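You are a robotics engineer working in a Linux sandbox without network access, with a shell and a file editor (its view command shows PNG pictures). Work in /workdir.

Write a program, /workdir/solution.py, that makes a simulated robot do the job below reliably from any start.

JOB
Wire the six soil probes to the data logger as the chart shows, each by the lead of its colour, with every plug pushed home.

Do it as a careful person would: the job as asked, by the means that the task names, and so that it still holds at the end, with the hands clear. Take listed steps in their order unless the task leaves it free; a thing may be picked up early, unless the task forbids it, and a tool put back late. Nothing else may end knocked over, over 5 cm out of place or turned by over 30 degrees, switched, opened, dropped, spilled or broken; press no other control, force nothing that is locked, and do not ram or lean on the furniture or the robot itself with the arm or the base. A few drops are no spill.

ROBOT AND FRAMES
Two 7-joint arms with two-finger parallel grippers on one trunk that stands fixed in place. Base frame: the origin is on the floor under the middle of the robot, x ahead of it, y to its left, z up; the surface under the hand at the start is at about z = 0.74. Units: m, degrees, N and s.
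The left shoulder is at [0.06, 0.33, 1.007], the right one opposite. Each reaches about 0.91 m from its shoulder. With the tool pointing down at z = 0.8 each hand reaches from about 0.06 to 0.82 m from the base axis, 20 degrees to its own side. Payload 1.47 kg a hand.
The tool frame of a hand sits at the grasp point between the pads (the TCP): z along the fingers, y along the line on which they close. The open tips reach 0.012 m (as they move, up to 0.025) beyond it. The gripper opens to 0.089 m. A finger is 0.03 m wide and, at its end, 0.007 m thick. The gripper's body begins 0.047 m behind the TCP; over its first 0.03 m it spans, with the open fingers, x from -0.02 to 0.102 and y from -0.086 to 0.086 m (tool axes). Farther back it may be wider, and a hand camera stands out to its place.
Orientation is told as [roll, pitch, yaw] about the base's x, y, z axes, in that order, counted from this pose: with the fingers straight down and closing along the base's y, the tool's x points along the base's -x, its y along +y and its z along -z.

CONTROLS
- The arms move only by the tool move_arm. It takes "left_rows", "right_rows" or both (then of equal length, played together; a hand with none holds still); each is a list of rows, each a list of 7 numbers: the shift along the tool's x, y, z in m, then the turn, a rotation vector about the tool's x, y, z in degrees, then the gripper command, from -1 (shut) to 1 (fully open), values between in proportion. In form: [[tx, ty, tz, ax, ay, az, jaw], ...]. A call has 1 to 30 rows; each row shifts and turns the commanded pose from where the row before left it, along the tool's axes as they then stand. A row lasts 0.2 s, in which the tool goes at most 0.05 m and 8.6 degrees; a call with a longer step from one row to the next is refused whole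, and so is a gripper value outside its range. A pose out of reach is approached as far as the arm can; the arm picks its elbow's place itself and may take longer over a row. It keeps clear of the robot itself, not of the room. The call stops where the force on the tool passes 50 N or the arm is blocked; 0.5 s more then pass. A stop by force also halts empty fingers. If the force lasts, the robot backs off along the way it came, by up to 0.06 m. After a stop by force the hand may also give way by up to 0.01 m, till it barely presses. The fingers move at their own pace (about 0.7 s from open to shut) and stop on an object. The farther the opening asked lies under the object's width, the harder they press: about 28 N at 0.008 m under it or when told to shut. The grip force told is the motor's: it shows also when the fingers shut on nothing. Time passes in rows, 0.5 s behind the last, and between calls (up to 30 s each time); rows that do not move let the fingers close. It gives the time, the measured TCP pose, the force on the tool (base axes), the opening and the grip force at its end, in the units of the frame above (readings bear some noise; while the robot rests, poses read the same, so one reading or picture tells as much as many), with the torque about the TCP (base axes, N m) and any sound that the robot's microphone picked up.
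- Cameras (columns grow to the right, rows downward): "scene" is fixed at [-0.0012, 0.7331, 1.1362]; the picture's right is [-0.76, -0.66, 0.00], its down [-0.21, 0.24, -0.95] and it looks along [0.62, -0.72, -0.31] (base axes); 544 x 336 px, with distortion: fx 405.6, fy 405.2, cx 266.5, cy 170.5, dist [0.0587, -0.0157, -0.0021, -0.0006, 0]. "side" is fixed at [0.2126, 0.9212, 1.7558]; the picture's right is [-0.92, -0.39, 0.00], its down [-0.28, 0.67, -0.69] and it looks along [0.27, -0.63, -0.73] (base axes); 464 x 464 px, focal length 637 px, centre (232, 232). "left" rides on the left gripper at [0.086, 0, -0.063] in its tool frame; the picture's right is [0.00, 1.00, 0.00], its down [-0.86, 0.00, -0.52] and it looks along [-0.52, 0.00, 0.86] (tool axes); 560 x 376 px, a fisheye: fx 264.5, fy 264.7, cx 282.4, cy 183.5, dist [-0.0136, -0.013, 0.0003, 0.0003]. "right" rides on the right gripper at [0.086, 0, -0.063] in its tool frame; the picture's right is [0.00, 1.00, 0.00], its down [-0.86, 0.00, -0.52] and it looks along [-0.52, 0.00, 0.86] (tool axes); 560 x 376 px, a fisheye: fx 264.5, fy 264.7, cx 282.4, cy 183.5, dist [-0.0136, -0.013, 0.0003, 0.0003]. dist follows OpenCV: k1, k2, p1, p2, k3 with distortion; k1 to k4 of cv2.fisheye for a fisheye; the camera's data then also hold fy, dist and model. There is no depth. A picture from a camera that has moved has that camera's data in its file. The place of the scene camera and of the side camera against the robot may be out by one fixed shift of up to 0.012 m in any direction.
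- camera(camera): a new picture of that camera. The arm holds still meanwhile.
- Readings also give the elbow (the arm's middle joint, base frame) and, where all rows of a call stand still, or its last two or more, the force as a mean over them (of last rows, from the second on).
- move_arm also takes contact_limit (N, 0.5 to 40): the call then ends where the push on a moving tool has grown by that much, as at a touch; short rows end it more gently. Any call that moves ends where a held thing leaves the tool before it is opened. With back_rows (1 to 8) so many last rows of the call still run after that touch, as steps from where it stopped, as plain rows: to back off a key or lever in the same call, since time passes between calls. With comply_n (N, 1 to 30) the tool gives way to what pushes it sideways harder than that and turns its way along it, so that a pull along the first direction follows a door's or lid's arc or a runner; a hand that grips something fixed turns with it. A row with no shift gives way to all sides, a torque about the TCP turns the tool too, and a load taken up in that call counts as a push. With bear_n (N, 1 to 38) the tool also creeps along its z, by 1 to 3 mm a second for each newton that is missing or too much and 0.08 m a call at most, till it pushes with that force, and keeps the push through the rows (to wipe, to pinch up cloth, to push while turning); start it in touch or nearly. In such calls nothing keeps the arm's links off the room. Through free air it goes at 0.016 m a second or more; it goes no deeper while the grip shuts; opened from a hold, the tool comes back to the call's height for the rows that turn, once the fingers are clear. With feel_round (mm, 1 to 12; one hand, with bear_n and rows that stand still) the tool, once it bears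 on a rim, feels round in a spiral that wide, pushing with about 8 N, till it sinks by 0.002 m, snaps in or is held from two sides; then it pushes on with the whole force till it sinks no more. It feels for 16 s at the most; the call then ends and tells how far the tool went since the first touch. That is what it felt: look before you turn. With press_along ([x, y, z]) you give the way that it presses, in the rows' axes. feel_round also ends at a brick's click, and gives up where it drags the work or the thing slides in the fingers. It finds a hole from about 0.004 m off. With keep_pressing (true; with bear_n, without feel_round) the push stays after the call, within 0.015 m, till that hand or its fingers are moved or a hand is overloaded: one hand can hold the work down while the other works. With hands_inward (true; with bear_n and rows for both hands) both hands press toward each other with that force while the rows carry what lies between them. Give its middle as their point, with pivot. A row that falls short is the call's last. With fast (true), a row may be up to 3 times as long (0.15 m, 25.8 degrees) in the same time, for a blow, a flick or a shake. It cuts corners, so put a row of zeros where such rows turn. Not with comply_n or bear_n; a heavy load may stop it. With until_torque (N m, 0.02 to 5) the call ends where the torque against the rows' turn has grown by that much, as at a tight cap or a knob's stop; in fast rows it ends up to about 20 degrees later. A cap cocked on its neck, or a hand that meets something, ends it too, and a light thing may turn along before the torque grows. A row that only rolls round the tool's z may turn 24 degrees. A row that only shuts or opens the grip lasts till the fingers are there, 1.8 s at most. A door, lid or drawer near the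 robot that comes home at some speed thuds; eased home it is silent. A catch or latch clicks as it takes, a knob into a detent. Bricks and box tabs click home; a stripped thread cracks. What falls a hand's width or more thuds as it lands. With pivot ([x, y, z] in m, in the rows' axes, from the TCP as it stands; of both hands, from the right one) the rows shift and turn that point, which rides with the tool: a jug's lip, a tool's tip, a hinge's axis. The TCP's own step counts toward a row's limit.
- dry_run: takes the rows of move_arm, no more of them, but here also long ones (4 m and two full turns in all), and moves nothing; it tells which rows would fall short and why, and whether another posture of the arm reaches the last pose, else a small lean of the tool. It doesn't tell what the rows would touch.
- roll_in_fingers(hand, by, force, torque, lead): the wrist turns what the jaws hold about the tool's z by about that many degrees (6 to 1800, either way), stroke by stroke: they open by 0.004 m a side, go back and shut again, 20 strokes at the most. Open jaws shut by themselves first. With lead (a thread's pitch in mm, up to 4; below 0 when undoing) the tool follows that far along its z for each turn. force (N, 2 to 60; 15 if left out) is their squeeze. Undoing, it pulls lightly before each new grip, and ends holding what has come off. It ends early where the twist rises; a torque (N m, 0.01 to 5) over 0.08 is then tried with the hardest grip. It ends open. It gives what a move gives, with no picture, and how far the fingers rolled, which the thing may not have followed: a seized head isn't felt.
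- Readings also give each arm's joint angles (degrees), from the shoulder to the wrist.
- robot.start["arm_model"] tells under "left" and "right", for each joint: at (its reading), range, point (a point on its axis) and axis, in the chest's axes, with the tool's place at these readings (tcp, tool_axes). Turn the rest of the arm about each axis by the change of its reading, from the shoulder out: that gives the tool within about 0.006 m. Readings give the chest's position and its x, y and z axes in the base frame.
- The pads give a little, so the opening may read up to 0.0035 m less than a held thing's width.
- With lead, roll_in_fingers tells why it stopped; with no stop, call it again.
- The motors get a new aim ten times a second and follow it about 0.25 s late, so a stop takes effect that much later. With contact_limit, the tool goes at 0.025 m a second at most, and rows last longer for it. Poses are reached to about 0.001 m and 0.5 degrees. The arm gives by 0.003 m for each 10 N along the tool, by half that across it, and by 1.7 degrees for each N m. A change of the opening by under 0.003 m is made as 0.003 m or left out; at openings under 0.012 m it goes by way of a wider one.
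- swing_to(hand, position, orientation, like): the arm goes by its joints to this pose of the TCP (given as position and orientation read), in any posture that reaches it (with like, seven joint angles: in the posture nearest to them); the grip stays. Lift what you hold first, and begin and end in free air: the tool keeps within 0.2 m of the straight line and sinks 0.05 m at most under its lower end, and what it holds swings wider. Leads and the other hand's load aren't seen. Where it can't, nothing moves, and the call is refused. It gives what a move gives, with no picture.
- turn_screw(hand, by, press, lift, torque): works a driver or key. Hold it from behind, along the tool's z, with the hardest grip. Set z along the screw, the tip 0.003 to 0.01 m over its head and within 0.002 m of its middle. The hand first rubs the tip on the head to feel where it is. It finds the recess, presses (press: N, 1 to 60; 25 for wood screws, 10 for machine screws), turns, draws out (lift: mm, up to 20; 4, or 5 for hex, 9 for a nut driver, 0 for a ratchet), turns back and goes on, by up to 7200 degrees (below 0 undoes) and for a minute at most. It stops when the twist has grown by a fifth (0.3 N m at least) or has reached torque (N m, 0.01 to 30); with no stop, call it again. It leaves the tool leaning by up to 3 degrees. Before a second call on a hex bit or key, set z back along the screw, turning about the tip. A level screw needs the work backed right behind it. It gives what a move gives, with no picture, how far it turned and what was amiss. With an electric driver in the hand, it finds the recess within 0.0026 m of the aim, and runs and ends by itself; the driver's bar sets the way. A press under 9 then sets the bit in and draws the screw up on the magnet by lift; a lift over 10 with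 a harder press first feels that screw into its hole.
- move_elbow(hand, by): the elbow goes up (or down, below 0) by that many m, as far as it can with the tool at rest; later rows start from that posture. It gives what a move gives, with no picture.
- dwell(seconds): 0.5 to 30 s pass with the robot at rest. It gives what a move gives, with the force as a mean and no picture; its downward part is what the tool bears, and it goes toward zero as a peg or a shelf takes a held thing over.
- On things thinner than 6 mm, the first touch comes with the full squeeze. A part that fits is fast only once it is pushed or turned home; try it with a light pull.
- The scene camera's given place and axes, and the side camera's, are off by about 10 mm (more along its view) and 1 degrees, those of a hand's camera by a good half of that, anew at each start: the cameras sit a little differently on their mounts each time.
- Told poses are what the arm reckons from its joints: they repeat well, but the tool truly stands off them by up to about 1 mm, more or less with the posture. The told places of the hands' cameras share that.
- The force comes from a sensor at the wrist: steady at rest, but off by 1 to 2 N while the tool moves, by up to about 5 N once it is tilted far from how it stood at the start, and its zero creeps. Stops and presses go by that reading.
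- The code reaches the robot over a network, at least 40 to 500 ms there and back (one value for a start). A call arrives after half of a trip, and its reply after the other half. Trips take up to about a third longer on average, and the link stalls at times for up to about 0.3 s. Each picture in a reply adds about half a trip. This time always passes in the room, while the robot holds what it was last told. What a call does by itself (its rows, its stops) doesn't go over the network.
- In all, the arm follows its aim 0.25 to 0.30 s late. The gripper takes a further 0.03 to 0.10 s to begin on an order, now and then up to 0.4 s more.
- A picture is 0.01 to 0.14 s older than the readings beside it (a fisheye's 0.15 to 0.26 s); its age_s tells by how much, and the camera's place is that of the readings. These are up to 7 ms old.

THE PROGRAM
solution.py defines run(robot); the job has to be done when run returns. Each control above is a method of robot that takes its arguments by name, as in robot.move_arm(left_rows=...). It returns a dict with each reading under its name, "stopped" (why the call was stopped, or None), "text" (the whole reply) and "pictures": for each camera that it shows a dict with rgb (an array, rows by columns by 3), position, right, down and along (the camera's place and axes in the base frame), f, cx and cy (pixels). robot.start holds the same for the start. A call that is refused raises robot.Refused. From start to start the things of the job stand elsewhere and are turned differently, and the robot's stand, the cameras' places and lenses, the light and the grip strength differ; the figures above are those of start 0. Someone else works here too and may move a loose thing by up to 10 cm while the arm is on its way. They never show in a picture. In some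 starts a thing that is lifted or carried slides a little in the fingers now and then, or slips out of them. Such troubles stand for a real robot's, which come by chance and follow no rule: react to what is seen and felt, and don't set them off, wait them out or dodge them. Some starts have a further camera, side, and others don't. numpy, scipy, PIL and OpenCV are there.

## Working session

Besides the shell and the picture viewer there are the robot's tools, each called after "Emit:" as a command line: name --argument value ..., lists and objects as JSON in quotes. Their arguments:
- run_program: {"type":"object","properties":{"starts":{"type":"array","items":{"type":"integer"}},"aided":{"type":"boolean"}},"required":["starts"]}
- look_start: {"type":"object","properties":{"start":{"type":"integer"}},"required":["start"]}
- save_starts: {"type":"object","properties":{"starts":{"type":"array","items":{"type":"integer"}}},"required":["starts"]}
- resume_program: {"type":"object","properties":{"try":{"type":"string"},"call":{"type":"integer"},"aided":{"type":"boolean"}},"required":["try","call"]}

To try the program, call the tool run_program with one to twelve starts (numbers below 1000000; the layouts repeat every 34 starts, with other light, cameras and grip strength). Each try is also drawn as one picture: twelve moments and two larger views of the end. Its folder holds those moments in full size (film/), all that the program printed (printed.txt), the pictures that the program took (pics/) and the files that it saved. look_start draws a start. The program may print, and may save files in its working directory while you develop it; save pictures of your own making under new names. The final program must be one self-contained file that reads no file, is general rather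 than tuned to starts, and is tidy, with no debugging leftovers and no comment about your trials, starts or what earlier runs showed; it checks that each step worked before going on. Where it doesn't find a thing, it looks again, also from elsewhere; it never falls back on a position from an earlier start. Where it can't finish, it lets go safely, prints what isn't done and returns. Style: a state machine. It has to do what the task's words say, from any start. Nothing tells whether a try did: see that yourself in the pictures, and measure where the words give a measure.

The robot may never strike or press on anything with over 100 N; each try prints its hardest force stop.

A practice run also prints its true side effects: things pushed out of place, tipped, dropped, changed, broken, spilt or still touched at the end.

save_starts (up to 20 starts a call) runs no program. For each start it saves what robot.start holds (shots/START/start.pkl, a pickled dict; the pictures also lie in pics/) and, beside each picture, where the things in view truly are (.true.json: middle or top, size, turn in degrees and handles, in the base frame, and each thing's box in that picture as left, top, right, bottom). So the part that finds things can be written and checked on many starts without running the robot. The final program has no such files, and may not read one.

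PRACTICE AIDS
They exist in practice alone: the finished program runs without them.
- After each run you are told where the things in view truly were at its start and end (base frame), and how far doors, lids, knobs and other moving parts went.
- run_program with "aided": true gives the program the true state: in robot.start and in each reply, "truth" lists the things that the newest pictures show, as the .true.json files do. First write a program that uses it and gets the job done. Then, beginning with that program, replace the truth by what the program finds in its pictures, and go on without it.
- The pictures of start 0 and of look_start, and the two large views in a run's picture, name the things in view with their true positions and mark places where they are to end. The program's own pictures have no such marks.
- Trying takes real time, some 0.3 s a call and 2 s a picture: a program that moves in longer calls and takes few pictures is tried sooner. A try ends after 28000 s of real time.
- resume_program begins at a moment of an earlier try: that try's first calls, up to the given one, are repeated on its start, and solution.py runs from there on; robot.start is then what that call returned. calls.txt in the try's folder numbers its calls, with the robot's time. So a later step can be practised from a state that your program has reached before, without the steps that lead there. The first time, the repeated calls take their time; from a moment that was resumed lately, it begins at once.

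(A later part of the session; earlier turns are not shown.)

```bash
cd /workdir && cat src/p7_job.py
```

```text
# ---------------------------------------------------------------- the job

SURVEY_STATIONS = [  # from the logger: back and to the arm's own side; then height, lean and outward yaw
    (0.10, 0.00, 1.05, 48, 0), (0.18, 0.00, 0.95, 45, 0), (0.17, 0.02, 0.92, 20, 25), (0.16, 0.17, 0.93, 35, 20),
    (0.14, 0.12, 0.92, 0, 10), (0.17, 0.13, 0.94, -20, 20), (0.17, 0.03, 0.92, 0, 50), (0.20, 0.03, 0.94, -10, 85)]
TABLE_STATIONS = SURVEY_STATIONS[4:]
STATION_SHIFTS = np.array([[0, 0, 0], [-0.03, 0.05, 0.02], [0.02, -0.04, 0.01]])
EMPTY_GAP, FIRM_GAP = 0.0015, 0.01255  # what the gripper reads: at most when empty, at least with the barrel well inside
POKES = np.array(  # to the right and up
    [[0, 0.5], [0, 2.7], [0, -1.7], [2.2, 0.5], [-2.2, 0.5], [0, 4.9], [0, -3.9], [0, 0.5]]) / 1000
HELD_SWING = 6  # degrees
SAFE_DEPTH = 0.0095  # a pin that is less deep in its socket may fall out
MOST_TROUBLES, MOST_STEPS, MOST_REGRIPS, MOST_RETRIES = 40, 500, 7, 3


class State(Enum):
    SURVEY = auto()    # find the boxes, read the chart, find the plugs
    PLAN = auto()      # choose the next plug, its socket and the arm
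    SEARCH = auto()    # look for plugs that are missing
    LOOK = auto()      # see the plug afresh from above
    RAKE = auto()      # draw it away from a box
    GRIP = auto()
    PUT_DOWN = auto()  # lay it where it can be gripped better
    CARRY = auto()
    AIM = auto()       # measure the socket's place
    FEEL = auto()      # find the hole with the pin
    PUSH = auto()
    REGRIP = auto()    # take the plug anew where it sticks in its socket
    HOLD = auto()      # press the logger down with the other hand
    RELEASE = auto()
    RECOVER = auto()
    INSPECT = auto()
    RETRY = auto()
    FINISH = auto()
    REPORT = auto()
    END = auto()


class Job:
    """The state machine. The method of a state's name does its step and returns the next state."""

    def __init__(self, robot):
        readings = dict(robot.start)
        self.arms = {hand: Arm(robot, hand, readings) for hand in HANDS}
        self.arm = self.arms["left"]  # the arm at work
        self.holder = None  # the other arm while it holds the logger down; else it is parked
        self.middle = np.array([0.62, 0.05, TABLE_Z])  # where the work centres, until the logger is found
        self.bench = self.route = self.first_boxes = None
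        self.held = None  # the plug in the hand's frame
        self.overhead = None  # the last view of the plug from above
        self.unloaded = None  # the force and the torque that the sensor reads just before the pin touches
        self.pokes = []  # the places round the socket that are still to be tried
        self.failed = None  # the state that ran into the last trouble
        self.snagged = self.logger_slides = False
        self.steps = self.troubles = self.searches = self.regrips = self.retries = 0

    def step(self, state):
        self.steps += 1
        left = min(MOST_STEPS - self.steps, MOST_TROUBLES - self.troubles)
        if left < (0 if self.held is None else -10) and state is not State.REPORT:
            state = State.FINISH
        try:
            return getattr(self, state.name.lower())()
        except Trouble as trouble:
            print(f"{state.name}: {trouble}")
            self.troubles, self.failed, self.snagged = self.troubles + 1, state, isinstance(trouble, Snag)
            return State.REPORT if state is State.FINISH else State.RECOVER

    # ------------------------------------------------------------ looking about

    def engage(self, arm, posture, place, axes, rest=0):
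        """Brings an empty hand to a pose in free air, with the other hand out of its way."""
        if arm is not self.arm:
            self.arm.park(parking(self.arm.side, self.middle))
            self.arm = arm
        arm.go(posture, place, axes, rest)

    def tour(self, arm, stations, shift):
        """The views from these stations."""
        for number, (back, aside, z, lean, yaw) in enumerate(stations):
            place = at_height(self.middle + [-back, arm.side * aside, 0], z) + shift
            least = arm.side * arm.model.azimuth(place) + (45 if arm.hand == "right" else 30) * DEG
            axes = attitude(arm.side * max(yaw * DEG, least), lean * DEG)
            place = arm.model.within_reach(place, axes)
            if number == 0:
                self.engage(arm, ELBOW_UP[arm.hand], place, axes, rest=3)
            else:
                arm.travel(place, axes, rest=3)
            yield arm.look()

    def find_the_boxes(self):
        arm, boxes, views = self.arms["right"], {}, []
        for x, y in ((0.45, 0.04), (0.43, 0.14), (0.45, -0.06), (0.39, 0.08), (0.50, 0.0)):
            self.engage(arm, ELBOW_UP["right"], np.array([x, y, 1.0]), attitude(0, 45 * DEG), rest=3)
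            views.append(arm.look())
            loggers = find_boxes(views[-1], "logger")
            if loggers:
                self.middle = boxes.setdefault(LOGGER, loggers[0]).middle
                for planter in find_boxes(views[-1], "planter"):
                    boxes.setdefault(LOGGER + (1 if planter.middle[1] < self.middle[1] else -1), planter)
            if len(boxes) == 3:
                return [boxes[i] for i in range(3)], views
        raise Trouble("the logger and the planters are not all in sight")

    def survey(self):
        boxes, chart_views = self.find_the_boxes()
        shift = STATION_SHIFTS[self.troubles % len(STATION_SHIFTS)]
        tours = {hand: list(self.tour(arm, SURVEY_STATIONS, shift)) for hand, arm in self.arms.items()}
        views = chart_views + tours["right"] + tours["left"]
        boxes, mounts, misses = calibrate(views, boxes)
        if np.median(np.concatenate(misses)) > 0.6:
            raise Trouble("the views of the sockets don't agree")
        points = table_grid(boxes)[::4, ::4]
        for hand, arm in self.arms.items():
            table = np.vstack([view.sample(points)[open_table(view, points, boxes)] for view in tours[hand]])
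            arm.mount, arm.grey = mounts[hand], np.median(np.log(table + 6), 0)
        for view in views:
            view.grey = self.arms[view.hand].grey
        for box in boxes:
            box.labels = learn_labels(views, box)
        sockets = read_chart(chart_views + [view for tour in tours.values() for view in tour[:2]], boxes)
        if sockets is None:
            raise Trouble("the chart can't be read")
        self.bench, self.first_boxes = Bench(self.arms, boxes, sockets), list(boxes)
        plugs = [plug for tour in tours.values() for view in tour[-len(TABLE_STATIONS):]
                 for plug in self.bench.update(view)]
        self.bench.front = min([plug.middle[0] for plug in plugs if plug.score > 0.85], default=self.bench.front) + 0.04
        return State.PLAN

    def search(self):
        if self.searches >= 2 * len(STATION_SHIFTS):
            return State.FINISH
        arm = self.arm if self.searches % 2 == 0 else self.arms[HANDS[self.arm.hand == HANDS[0]]]
        shift = STATION_SHIFTS[self.searches // 2]
        self.searches += 1
        for view in self.tour(arm, TABLE_STATIONS, shift):
            if self.bench.update(view):
                break
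        return State.PLAN

    def track(self, number):
        """Measures a box's place anew. Returns how far it has moved, and the view."""
        arm, box, filled = self.arm, self.bench.boxes[number], self.bench.filled(number)
        for step in (np.zeros(3), 0.025 * (UP - box.inward + box.across), 0.025 * (UP - box.inward - 2 * box.across)):
            if step.any():
                arm.shift(step, rest=3, contact_limit=6)
            view = arm.look()
            found = track_box(view, box, filled) or track_box(view, search_box(view, box), filled)
            if found:
                self.bench.place_box(number, found)
                return norm(found.sockets - box.sockets).max(), view
        raise Trouble(f"the sockets of a {box.kind} are not in sight")

    # ------------------------------------------------------------ on the table

    def plan(self):
        if all(socket.done for socket in self.bench.sockets):
            return State.INSPECT
        self.route = self.bench.next_route()
        if self.route is None:
            return State.SEARCH
        self.bench.attempts[self.route.plug.colour] += 1
        return State.LOOK

    def look(self):
        bench, route = self.bench, self.route
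        place, axes = route.pose
        place = route.arm.model.within_reach(at_height(place, TRAVEL_Z), axes)
        self.engage(route.arm, route.posture, place, axes, rest=3)
        bench.stance = route.arm, route.posture
        self.arm.set_gap(GRIP_GAP)
        self.overhead = self.arm.look()
        bench.forget(route.plug)
        plug = min((plug for plug in bench.update(self.overhead)
                    if plug.colour == route.plug.colour and norm(plug.middle - route.plug.middle) < 0.025),
                   key=lambda plug: norm(plug.middle - route.plug.middle) - 0.02 * plug.score, default=route.plug)
        unseen = plug is route.plug
        plug, *_ = plugs = [fit_plug([self.overhead], seen, np.array([0.01, 0.01, 0.0005, 0.3, 0.02]))
                            for seen in [plug, *bench.neighbours(plug)]]
        if unseen and (plug.score < 0.6 or norm(plug.middle - route.plug.middle) > 0.006):
            return State.PLAN
        for fitted in plugs:
            if fitted.score > 0.5:
                bench.note(bench.resting(fitted))
        self.route = bench.route(bench.resting(plug), route.socket)
        if self.route is None or (self.route.cost > route.cost + RELAY_COST and bench.attempts[plug.colour] < 3):
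            return State.PLAN
        if bench.stance != (self.route.arm, self.route.posture) or self.arm.angle_to(self.route.pose[1]) > 35 * DEG:
            return State.LOOK
        return State.GRIP if self.route.grip else State.RAKE

    def rake(self):
        arm, (place, axes) = self.arm, self.route.pose
        arm.move((place + 0.018 * UP - 0.1 * axes[:, 2], axes))
        arm.set_gap(0)
        arm.move((place + 0.018 * UP, axes), contact_limit=4)
        arm.feel_toward(place + 0.0015 * UP, 3, 0.0015)
        arm.feel_toward(arm.aim[0] + self.route.stroke, 6, 0.003)
        arm.rise()
        self.bench.missed_places.append(fingertips(place, axes))
        self.bench.forget(self.route.plug)
        self.bench.note(replace(self.route.plug, middle=self.route.plug.middle + 0.03 * unit(self.route.stroke)))
        return State.PLAN

    def grip(self):
        bench, route, arm = self.bench, self.route, self.arm
        plug, (place, axes) = route.plug, route.pose
        arm.move((place - 0.1 * axes[:, 2], axes))
        arm.move((place - 0.04 * axes[:, 2], axes), rest=2, contact_limit=6)
        if not route.grip.on_lead:
            plug = bench.resting(fit_plug([self.overhead, arm.look()], plug, np.array([0.005, 0.005, 0.001, 0.2, 0.05])))
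            if plug.score < 0.4 or norm(plug.middle - route.plug.middle) > 0.006:
                raise Trouble(f"the {plug.colour} plug is not where it was")
        if not self.close_on(*bench.grip_pose(plug, route.grip)):
            raise Trouble(f"the fingers don't get the {plug.colour} plug alone")
        bench.forget(plug)
        held = plug.seen_from(arm.place, hand_frame(arm.axes))
        self.held = replace(held, middle=held.middle * [1, 0, 1], yaw=0.0)
        arm.shift(0.0025 * UP)
        back = arm.place - 0.035 * heading(plug.yaw), arm.axes
        covered = plug.clutter[PLUG_SPAN > -route.grip.ahead].max(initial=0) > 0.5  # the pin would lift another lead
        if covered and not route.grip.on_lead and bench.clearance(*back) > LEAST_CLEARANCE:
            self.haul([back])
        if route.spot is not None:
            return State.PUT_DOWN
        if arm.gap < FIRM_GAP or (held.middle - 0.009 * held.axis)[2] < 0.001 - FINGER_DEPTH:
            raise Trouble(f"the {plug.colour} plug is not held well enough to be pushed")
        return State.CARRY

    def close_on(self, place, axes):
        """Feels down to the table round a plug and shuts the fingers. Returns whether they hold one thing."""
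        arm, back, (least, most) = self.arm, -axes[:, 2], self.route.grip.gaps
        arm.move((place + 0.018 * back, axes), contact_limit=6)
        if not arm.feel_toward(place + 0.006 * back, 4, 0.002):
            arm.feel_toward(place - 0.003 * back, 4, 0.0008)
        arm.shift(0.0007 * UP)
        if arm.place[2] - place[2] > 0.006:
            return False
        closed = arm.set_gap(0)
        if closed and arm.gap > most:  # a lead that lies beside the plug may be caught too
            arm.set_gap(GRIP_GAP)
            arm.move((place + 0.0045 * UP, axes))
            closed = arm.set_gap(0)
        return closed and least < arm.gap < most

    def check_hold(self):
        if self.arm.gap < (FIRM_GAP if self.route.spot is None else EMPTY_GAP):
            raise Trouble(f"the {self.held.colour} plug has slipped in the fingers")

    def haul(self, poses):
        """Carries the plug so slowly that a lead which draws taut stops the hand before it shifts a box."""
        arm, passed = self.arm, [self.arm.pose]
        for pose in poses:
            for _ in range(3):
                arrived = arm.play(arm.steps(pose, stride=0.003), contact_limit=4) and arm.is_at(*pose)
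                self.check_hold()
                if arrived or norm(arm.tug) > 2.2:
                    break
            if not arrived or norm(arm.tug) > 3.5:
                arm.move(*passed[:-3:-1], stride=0.004, contact_limit=10)
                raise Snag(f"the hand with the {self.held.colour} plug is held back")
            passed.append(pose)

    def put_down(self):
        bench, arm, spot = self.bench, self.arm, self.route.spot
        bench.used_spots.append(spot)
        place, axes = bench.grip_pose(spot, replace(self.route.grip, aside=0))
        self.haul(bench.carry_path(arm.pose, (place + 0.015 * UP, axes)))
        arm.feel_toward(place + 0.001 * UP, 3, 0.001)
        arm.set_gap(GRIP_GAP)
        self.held = None
        bench.note(spot)
        self.route = bench.route(spot, self.route.socket)
        return State.LOOK if self.route else State.PLAN

    # ------------------------------------------------------------ into the socket

    def socket_pose(self, depth):
        return self.bench.socket_pose(self.route.socket, self.held, self.route.twist.roll, depth)

    @property
    def box(self):
        return self.bench.boxes[self.route.socket.box]

    @property
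    def offset(self):
        """How far the socket lies to the right of its box's middle."""
        return (self.bench.place_of(self.route.socket) - self.box.middle) @ self.box.across

    @property
    def box_is_astray(self):
        """Whether the box has been shifted or turned as far as it may be."""
        first = self.first_boxes[self.route.socket.box]
        return norm(self.box.centre - first.centre) > 0.04 or abs(self.box.yaw - first.yaw) > 22 * DEG

    @property
    def needs_holding(self):
        return self.route.socket.box == LOGGER and self.logger_slides and self.holder is None

    def pin(self):
        """The tip of the held plug."""
        return self.arm.place + hand_frame(self.arm.axes) @ self.held.tip

    def depth(self):
        """How deep the pin is in its socket, if the plug still sits in the fingers as it was gripped."""
        return (self.pin() - self.bench.place_of(self.route.socket)) @ self.box.inward

    def lookout(self):
        """The pose from which the hand sees the plug that it is to push on."""
        place, axes = self.route.pose
        return place + 0.045 * UP - 0.03 * self.box.inward, axes

    def carry(self):
        place, axes = self.socket_pose(-STANDOFF)
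        self.haul(self.bench.carry_path(self.arm.pose, (place + 0.055 * UP, axes)))
        self.arm.play([], rest=2)
        return State.AIM

    def aim(self):
        self.pokes, self.regrips = list(POKES), 0
        return State.CARRY if self.track(self.route.socket.box)[0] > 0.012 else State.FEEL

    def feel(self):
        """Pokes for the hole, gently, and never so far that the fingers could reach the box."""
        arm, box = self.arm, self.box
        place, axes = self.socket_pose(-0.004)
        arm.move(self.socket_pose(-STANDOFF), (place, axes), rest=2, contact_limit=6)
        self.unloaded = arm.force, arm.torque
        while self.pokes:
            self.check_hold()
            right, up = self.pokes.pop(0)
            start, arm.aim = place + right * box.across + up * UP, arm.pose
            arm.play(arm.steps((start, axes), (start + 0.012 * box.inward, axes), stride=0.001), contact_limit=6)
            if self.pin_is_caught():
                return State.PUSH
            arm.shift(-(self.depth() + 0.005) * box.inward)
        self.bench.missed_sockets.append((self.route.socket, *self.bench.stance))
        raise Trouble(f"the {self.held.colour} plug doesn't find its socket")

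    def pin_is_caught(self):
        """A pin that is in the hole doesn't follow the hand sideways."""
        arm, box = self.arm, self.box
        outward, before = np.copysign(1, self.offset) * box.across, arm.force
        arm.play(arm.steps((arm.aim[0] - 0.0032 * outward - 0.0007 * box.inward, arm.aim[1]), stride=0.002), rest=2)
        load = arm.force - self.unloaded[0]
        return max(load @ outward, (arm.force - before) @ outward) > 1.5 + 0.15 * max(0, -load @ box.inward)

    def push(self):
        """Pushes till the plug snaps home. Twisted to and fro, it goes in with less force than would shift the box.

        The farther a socket lies from its box's middle, the less force it takes to turn the box away.
        So the pin also bears down, and toward the middle.
        """
        arm, box = self.arm, self.box
        offset, swing = (0, HELD_SWING) if self.holder else (self.offset, self.route.twist.swing)
        most, wanted = 16.5 - 45 * abs(offset), 40 * offset * box.across + 3 * UP
        forces, deepest = np.linspace(most - 2.5, most, 5), PIN_LENGTH + 0.001
        if self.needs_holding:
            forces, deepest = (4.5, 7, 9), SAFE_DEPTH
        arm.heard, least = "", self.depth() + 0.001
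        for force in forces:
            self.check_hold()
            mouth = self.pin() - self.depth() * box.inward
            load = arm.force - self.unloaded[0]
            moment = arm.torque - self.unloaded[1] - np.cross(mouth - arm.place, load)
            shift, turn = (part - (part @ box.inward) * box.inward for part in ((load - wanted) / 3000, 8 * moment))
            arm.twist(mouth, box.inward, force - self.unloaded[0] @ box.inward, swing,
                      np.clip(shift, -0.0015, 0.0015), np.clip(turn, -0.6, 0.6))
            if "snap" in arm.heard:
                return State.RELEASE
            if self.regrips == 0 and self.depth() < min(least, 0.006):  # the pin has only caught on the socket's rim
                arm.shift(-0.008 * box.inward)
                return State.FEEL
            if self.depth() > deepest or arm.gap < FIRM_GAP:
                break
        return State.REGRIP

    def regrip(self):
        """A plug that is slow to go in creeps back in the fingers, till they would touch the box."""
        bench, arm, socket = self.bench, self.arm, self.route.socket
        self.regrips += 1
        if arm.jaw == -1:
            self.draw_back()
        socket.done, self.held = True, None
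        moved, view = self.track(socket.box)
        self.logger_slides |= socket.box == LOGGER and moved > 0.0035
        plug = bench.stuck(view, socket)
        if plug is None and not bench.is_bare(view, socket):
            arm.shift(0.02 * (UP - self.box.inward), rest=3)
            plug = bench.stuck(arm.look(), socket)
        if plug is None:
            socket.done, self.searches = False, 0
            raise Trouble(f"the {socket.colour} plug has fallen off its socket")
        depth = (plug.tip - bench.place_of(socket)) @ self.box.inward
        hangs = depth < 0.005
        if self.regrips > MOST_REGRIPS or self.box_is_astray:
            bench.missed_sockets.append((socket, *bench.stance))
            raise Trouble(f"the {socket.colour} plug doesn't go home")
        if self.needs_holding and not hangs:
            return State.HOLD
        self.held = second_hold(socket, self.route.grip.lean)
        place, axes = self.socket_pose(depth)
        arm.move((place - 0.03 * axes[:, 2], axes), (place + 0.005 * hangs * axes[:, 2], axes), rest=2, contact_limit=4)
        self.unloaded, socket.done = (arm.force, arm.torque), False
        arm.set_gap(0)
        if hangs:
            raise Trouble(f"the {socket.colour} plug only hangs in its socket")
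        if self.regrips % 3 == 0 and moved < 0.002 and not self.holder:
            raise Trouble(f"something keeps the {socket.colour} plug from going home")
        return State.PUSH

    def hold(self):
        """Once it has been shifted, the logger slides under the push. Then the other hand presses it on the table."""
        bench, socket = self.bench, self.route.socket
        right, left = self.arms.values()
        pusher, holder = (right, left) if self.offset > 0 else (left, right)
        route = bench.push_route(pusher, socket)
        if route is None:
            raise Trouble(f"the {pusher.hand} arm doesn't reach the {socket.colour} plug in its socket")
        self.route, bench.stance = route, (pusher, route.posture)
        touch, axes = bench.holding_pose(holder, route)
        over = {pusher: (route.posture, at_height(self.lookout()[0], TRAVEL_Z), route.pose[1]),
                holder: (ELBOW_UP[holder.hand], touch - 0.08 * axes[:, 2], axes)}
        posture, place, turned = over[left]
        self.engage(left, posture, left.model.within_reach(place + [0, 0.2, 0], turned), turned)
        self.arm, self.holder = pusher, holder
        left.set_gap(GRIP_GAP)
        right.go(*over[right])
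        right.set_gap(GRIP_GAP)
        left.move((place, turned))
        holder.set_gap(0)
        holder.move((touch + 0.015 * UP, axes), contact_limit=4)
        if not holder.feel_toward(touch - 0.006 * UP, 3, 0.002):
            raise Trouble("the fingers don't find the logger's top")
        for force in (12, 30, 30, 30):
            sideways = at_height(holder.force - 0.25 * force * self.box.inward, 0)  # the fingers also draw it back
            holder.press(-UP, force, steps=[[*sideways / 9000 @ holder.axes, 0, 0, 0]] * 3, rest=1, keep_pressing=True)
        pusher.move(self.lookout(), rest=2)
        return State.REGRIP

    def free_the_logger(self):
        """Ends the holding. The left hand is parked and the right one stays at work."""
        if self.holder:
            right, left = self.arms.values()
            self.holder.aim = self.holder.pose
            self.holder.shift(0.02 * UP)
            for arm in (right, left):
                arm.rise(spread=GRIP_GAP)
            left.move((left.model.within_reach(left.place + [0, 0.2, 0], left.axes), left.axes))
            left.park(parking(left.side, self.middle))
            self.arm, self.holder = right, None

    def draw_back(self):
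        """Takes the fingers off a plug in a socket, to where the camera sees the box."""
        arm, inward = self.arm, self.box.inward
        arm.set_gap(GRIP_GAP)
        place, axes = arm.aim = arm.pose
        arm.move((place - 0.003 * inward, axes), (place - 0.045 * axes[:, 2] - 0.023 * inward, axes), rest=2)

    def release(self):
        socket = self.route.socket
        self.held, socket.done, socket.home, self.searches = None, True, True, 0
        self.bench.attempts[socket.colour] = 0
        self.draw_back()
        self.track(socket.box)
        self.free_the_logger()
        return State.PLAN

    # ------------------------------------------------------------ setbacks and the end

    def let_go(self):
        """Opens the fingers and takes the hands up into free air."""
        if self.arm.jaw == -1:
            self.arm.set_gap(GRIP_GAP)
        if self.held:
            self.held, self.searches = None, 0
        self.free_the_logger()
        self.arm.rise()

    def pull_out(self):
        """Draws the plug out of its socket. Returns whether it came along."""
        arm = self.arm
        return (not self.holder and arm.gap > EMPTY_GAP
                and arm.play(arm.steps(self.socket_pose(-2 * STANDOFF)), contact_limit=8) and arm.gap > EMPTY_GAP)

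    def recover(self):
        """Lays down what the hand still holds, and looks at the table again."""
        bench, arm, route = self.bench, self.arm, self.route
        arm.aim = arm.pose
        if self.failed in (State.LOOK, State.RAKE, State.GRIP) or self.snagged:
            bench.missed_places.append(fingertips(*route.pose))
        if self.held and arm.jaw == -1 and self.failed in (State.FEEL, State.PUSH, State.REGRIP) and not self.pull_out():
            return State.REGRIP
        if self.held and arm.jaw == -1 and arm.gap > EMPTY_GAP:
            if self.failed not in (State.PUT_DOWN, State.RECOVER) and not self.snagged:
                plug = Plug(route.plug.colour, at_height(arm.place, route.plug.middle[2]), attitude_angles(arm.axes)[0])
                relay = bench.relay_route([replace(route, plug=plug, pose=arm.pose)], route.socket)
                self.route = replace(route, spot=relay.spot if relay else route.plug)
                return State.PUT_DOWN
            arm.feel_toward(at_height(arm.place, bench.table_z + FINGER_DEPTH), 4, 0.003)
        self.let_go()
        if bench is None:
            return State.SURVEY
        bench.update(self.arm.look())
        return State.PLAN

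    def inspect(self):
        """Looks whether every plug is still in its socket."""
        bench = self.bench
        for number in (0, 1, 2) if self.arm.hand == "left" else (2, 1, 0):
            box = bench.boxes[number]
            arm = self.arm if number == LOGGER else self.arms["left" if number < LOGGER else "right"]
            place = at_height(box.middle - 0.11 * box.inward, TRAVEL_Z)
            axes = attitude(arm.model.azimuth(place) + arm.side * 45 * DEG, 20 * DEG)
            self.engage(arm, ELBOW_UP[arm.hand], arm.model.within_reach(place, axes), axes, rest=3)
            view = self.track(number)[1]
            for socket in bench.sockets:
                if socket.box == number and bench.is_bare(view, socket):
                    socket.done = socket.home = False
        return State.RETRY if all(socket.done for socket in bench.sockets) else State.PLAN

    def retry(self):
        """Goes back to a plug that sticks in its socket but was not heard to snap home."""
        bench = self.bench
        self.route = route = cheapest(bench.push_route(arm, socket) for socket in bench.sockets if not socket.home
                                      for arm in self.arms.values())
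        if route is None or self.retries == MOST_RETRIES:
            return State.FINISH
        self.retries, self.regrips, bench.stance = self.retries + 1, 0, (route.arm, route.posture)
        place, axes = self.lookout()
        self.engage(route.arm, route.posture, at_height(place, TRAVEL_Z), axes)
        self.arm.set_gap(GRIP_GAP)
        self.arm.move((place, axes), rest=2)
        return State.REGRIP

    def finish(self):
        self.let_go()
        self.arm.park(parking(self.arm.side, self.middle))
        return State.REPORT

    def report(self):
        if self.bench is None:
            print("Not done: no probe is wired.")
        else:
            for socket in self.bench.sockets:
                if not socket.home:
                    print(f"Not done: the {socket.colour} plug is not home in its {self.bench.boxes[socket.box].kind}.")
        return State.END


def run(robot):
    job, state = Job(robot), State.SURVEY
    while state is not State.END:
        state = job.step(state)
```

```bash
cd /workdir && cat src/p5_arm.py
```

```text
# ---------------------------------------------------------------- the arms

FULL_GAP = 0.0888
TRAVEL_Z = 0.93
TO_AND_FRO = np.array([1, 1, -1, -1, -1, -1, 1, 1]) / 2


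@dataclass(frozen=True)
class Posture:
    """A side for the elbow: its swivel, the span that counts as this side, and joint angles in degrees."""
    swivel: float
    span: tuple
    joints: tuple


ELBOW_IN = Posture(-60 * DEG, (-85 * DEG, -42 * DEG), (106, 52, -98, 106, 50, 86))
ELBOW_OUT = Posture(10 * DEG, (-6 * DEG, 35 * DEG), (25, 5, 5, 111, 0, 66))
ELBOW_ASIDE = replace(ELBOW_OUT, span=(-6 * DEG, 90 * DEG))
ELBOW_UP = {  # the right elbow stays a little inward, as the wall is close on that side
    "right": Posture(-25 * DEG, (-42 * DEG, -14 * DEG), (107, 18, -83, 110, 19, 68)), "left": ELBOW_OUT}


class Kinematics:
    """Where the elbow and the wrist stand for a pose of the tool.

    The swivel tells the elbow's place round the line from shoulder to wrist: 0 is on top, below 0 inward.
    """

    def __init__(self, start, hand):
        model = start["arm_model"][hand]
        points, axes = np.array(model["point"]), unit(np.array(model["axis"]))
        self.side = 1 if hand == "left" else -1
        self.shoulder = points[0] + start["chest position"]
        self.upper_arm, self.forearm = norm(points[3] - points[0]), norm(points[4] - points[3])
        self.crank = np.arccos(abs(unit(points[4] - points[3]) @ axes[4]))
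        self.hand_length = abs((model["tcp"] - points[4]) @ axes[6])
        self.hand_offset = norm(np.cross(model["tcp"] - points[4], axes[6]))

    def azimuth(self, place):
        return np.arctan2(place[1] - self.shoulder[1], place[0] - self.shoulder[0])

    def solve(self, place, axes, swivel):
        """The last joint's angle, the distance from shoulder to wrist, and the elbow's place."""
        fingers = axes[:, 2]
        top = place - self.hand_length * fingers - self.shoulder
        offset = unit(top)
        for _ in range(8):
            wrist = top - self.hand_offset * offset
            line, stretch = unit(wrist), norm(wrist)
            outward = unit(np.array([-line[1], line[0], 0]))
            bulge = np.cos(swivel) * np.cross(line, outward) + np.sin(swivel) * self.side * outward
            bend = np.arccos(np.clip((stretch ** 2 + self.forearm ** 2 - self.upper_arm ** 2)
                                     / (2 * stretch * self.forearm), -1, 1))
            ahead = np.cos(bend + self.crank) * line - np.sin(bend + self.crank) * bulge
            offset = unit(ahead - (ahead @ fingers) * fingers)
        elbow = self.shoulder + wrist - self.forearm * (np.cos(bend) * line - np.sin(bend) * bulge)
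        return -self.side * np.arctan2(offset @ axes[:, 1], -offset @ axes[:, 0]) % (2 * np.pi) - np.pi, stretch, elbow

    def within_reach(self, place, axes):
        """The place, drawn in toward the shoulder as far as it takes to get there with ease."""
        inward = unit(at_height(self.shoulder - place, 0))
        while self.solve(place, axes, 0)[1] > 0.6:
            place = place + 0.01 * inward
        return place

    def whole_turns(self, start, start_joint, goal, goal_joint):
        """The whole turns that the wrist's stop adds to the short way from one pose to another."""
        short_way = wrap(attitude_angles(goal[1])[0] - attitude_angles(start[1])[0])
        sweep = self.azimuth(goal[0]) - self.azimuth(start[0])
        return round((self.side * (goal_joint - start_joint) + sweep - short_way) / (2 * np.pi))


class Arm:
    """One arm with its gripper and camera. `readings` is shared by both arms and kept up to date."""

    def __init__(self, robot, hand, readings):
        self.robot, self.hand, self.readings = robot, hand, readings
        self.model = Kinematics(robot.start, hand)
        self.side = self.model.side
        self.jaw = 1.0
        self.mount, self.grey = np.zeros(6), np.zeros(3)
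        self.heard, self.jammed = "", False
        self.free_force = np.zeros(3)  # what the sensor last read in free air
        self.aim = self.pose  # the commanded pose; the measured one scatters round it

    def _read(self, name):
        return np.array(self.readings[f"{self.hand}_{name}"], float)

    @property
    def place(self):
        return self._read("position")

    @property
    def axes(self):
        return Rotation.from_euler("xyz", self._read("orientation"), degrees=True).as_matrix() @ FINGERS_DOWN

    @property
    def pose(self):
        return self.place, self.axes

    @property
    def joints(self):
        return np.radians(self._read("joint angles"))

    @property
    def swivel(self):
        pose, elbow = self.pose, self._read("elbow")
        return min(np.arange(-100, 90, 5) * DEG, key=lambda swivel: norm(self.model.solve(*pose, swivel)[2] - elbow))

    @property
    def force(self):
        return self._read("contact_force")

    @property
    def tug(self):
        """The force with which something draws the hand aside or down."""
        return np.minimum(self.force - self.free_force, [np.inf, np.inf, 0])

    @property
    def torque(self):
        return self._read("wrist_torque")

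    @property
    def gap(self):
        return float(self._read("finger_gap"))

    def _call(self, control, **arguments):
        """Returns whether the control ran to its end."""
        try:
            reply = control(**arguments)
        except self.robot.Refused as refusal:
            raise Refusal(f"the {self.hand} arm refused a move ({refusal})") from refusal
        self.readings.update(reply)
        self.heard += "".join(line for line in reply["text"].splitlines() if line.startswith("heard"))
        return not reply["stopped"]

    def play(self, steps, rest=0, **options):
        """Runs steps (shift and turn in the tool's axes), then rests. False if it was stopped."""
        rows = [[*map(float, step), self.jaw] for step in [*steps, *np.zeros((rest, 6))]]
        ended = all(self._call(self.robot.move_arm, **{f"{self.hand}_rows": rows[i:i + 30]}, **options)
                    for i in range(0, len(rows), 30))
        place, axes = self.aim
        for step in steps:
            place, axes = place + axes @ step[:3], axes @ Rotation.from_rotvec(step[3:], degrees=True).as_matrix()
        trust = 0.25 if ended and self.is_at(place, axes, 0.002) else 1.0
        turn = Rotation.from_matrix(self.axes @ axes.T).as_rotvec()
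        self.aim = place + trust * (self.place - place), Rotation.from_rotvec(trust * turn).as_matrix() @ axes
        return ended

    def steps(self, *poses, stride=0.04):
        """Steps through the poses, each turn going the short way."""
        place, angles, steps = self.aim[0], attitude_angles(self.aim[1]), []
        for goal, axes in poses:
            change = wrap(attitude_angles(axes) - angles)
            count = int(max(1, np.ceil(norm(goal - place) / stride), np.ceil(np.abs(change).sum() / (8.4 * DEG))))
            for i in range(count):
                before, after = (attitude(*(angles + change * k / count)) for k in (i, i + 1))
                steps.append([*(goal - place) @ before / count,
                              *Rotation.from_matrix(before.T @ after).as_rotvec(degrees=True)])
            place, angles = goal, angles + change
        return steps

    def angle_to(self, axes):
        return Rotation.from_matrix(self.axes.T @ axes).magnitude()

    def is_at(self, place, axes, within=0.006):
        return norm(self.place - place) < within and self.angle_to(axes) < 3 * DEG

    def move(self, *poses, stride=0.04, rest=0, **options):
        """Goes through the poses and checks that it got to the last."""
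        if not self.play(self.steps(*poses, stride=stride), rest, **options):
            raise Trouble(f"the {self.hand} arm was stopped on its way")
        if not self.is_at(*poses[-1]):
            self.play(self.steps(poses[-1], stride=stride), rest, **options)
        self.jammed = not self.is_at(*poses[-1])
        if self.jammed:
            raise Trouble(f"the {self.hand} arm fell short of its goal")

    def feel_toward(self, place, force, stride):
        """Creeps toward a place. Returns whether it touched something on the way."""
        return not self.play(self.steps((place, self.aim[1]), stride=stride), contact_limit=force)

    def shift(self, by, **options):
        self.move((self.aim[0] + by, self.aim[1]), **options)

    def press(self, along, force, **options):
        """Pushes along a direction with a force, as told by the sensor."""
        self.play(options.pop("steps", []), bear_n=float(force), press_along=(along @ self.axes).tolist(), **options)
        self.aim = self.pose

    def twist(self, point, along, force, swing, shift, turn):
        """Pushes along a line through the point while it swings to and fro about that line.

        Meanwhile the point also makes the shift and the turn. The swing and the turn are in degrees.
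        """
        axes, count = self.axes, len(TO_AND_FRO)
        steps = [[*shift / count @ axes, *(share * swing * along + turn / count) @ axes] for share in TO_AND_FRO]
        self.press(along, force, steps=steps, pivot=((point - self.place) @ axes).tolist())

    def set_gap(self, gap):
        """Returns whether the fingers got there, or to a thing between them, with no stop."""
        jaw, self.jaw = self.jaw, 2 * gap / FULL_GAP - 1
        return (jaw == self.jaw and abs(self.gap - gap) < 0.002) or self.play([], rest=1)

    def rise(self, spread=FULL_GAP):
        """Lifts the empty hand gently, as a lead may hang on a finger. Spread fingers let it drop."""
        for gap in (0.05, 0.065, 0.065) if self.place[2] < TRAVEL_Z - 0.02 else ():
            top = self.model.within_reach(at_height(self.place, TRAVEL_Z), self.axes)
            if norm(self.tug) < 2 and not self.feel_toward(top, 3, 0.006) and norm(self.tug) < 2:
                self.set_gap(spread)
                return
            self.feel_toward(self.place + 0.015 * self.tug / max(norm(self.tug), 2) - [0.01, 0, 0], 3, 0.004)
            self.set_gap(gap)
        if self.place[2] < TRAVEL_Z - 0.02:
            self.free_force = self.force
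            raise Trouble(f"something holds the {self.hand} hand down")

    def travel(self, place, axes, rest=0):
        """Takes the empty hand to a pose in free air, turning the way that its wrist allows."""
        self.rise()
        last_joint = self.model.solve(place, axes, self.swivel)[0]
        turns = self.model.whole_turns(self.pose, self.joints[6], (place, axes), last_joint)
        way = poses_between(self.pose, (place, axes), 7, turns)[1:-1]
        self.move(*[(self.model.within_reach(*pose), pose[1]) for pose in way], (place, axes), rest=rest)
        self.free_force = self.force

    def swing(self, posture, place, last_joint):
        turn = last_joint - self.model.solve(place, attitude(0), posture.swivel)[0]
        axes, like = attitude(self.side * turn), [*posture.joints, last_joint / DEG]
        orientation = Rotation.from_matrix(axes @ FINGERS_DOWN).as_euler("xyz", degrees=True)
        if not self._call(self.robot.swing_to, hand=self.hand, position=place.tolist(),
                          orientation=orientation.tolist(), like=[float(angle) for angle in like]):
            self.aim = self.pose
            raise Trouble(f"the {self.hand} arm was stopped in a swing")
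        self.aim = place, axes

    def take_posture(self, posture, last_joint):
        """Swings the empty hand to a place in free air where the elbow can change sides."""
        self.rise()
        clear = np.array([min(self.place[0], 0.46), self.place[1], max(self.place[2], 0.99)])  # of the tall planters
        self.play(self.steps((self.model.within_reach(clear, self.axes), self.axes)))
        for aside in (0.08, 0.18, 0.26):
            with suppress(Refusal):  # the other hand is in the way
                place = np.array([0.48, aside * self.side, 0.98])
                return self.swing(posture, place, np.clip(last_joint, -135 * DEG, 135 * DEG))
        raise Trouble(f"the {self.hand} arm finds no way to bring its elbow round")

    def go(self, posture, place, axes, rest=0):
        """Takes the empty hand to a pose, with the elbow on the posture's side. In a long turn the elbow may stray."""
        for first in (True, False):
            if not posture.span[0] <= self.swivel <= posture.span[1] or self.jammed:
                self.take_posture(posture, self.model.solve(place, axes, posture.swivel)[0])
            elif not first:
                break
            self.travel(place, axes, rest)

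    def park(self, place):
        """Takes the empty hand out of the other's way. The right elbow goes inward, away from the wall."""
        axes = attitude(self.model.azimuth(place) - self.side * np.sign(self.joints[6]) * 45 * DEG)
        self.go(ELBOW_IN if self.hand == "right" else ELBOW_ASIDE, place, axes)

    def look(self):
        return View(self.robot.camera(camera=self.hand)["pictures"][self.hand], self.hand, self.mount, self.grey)
```

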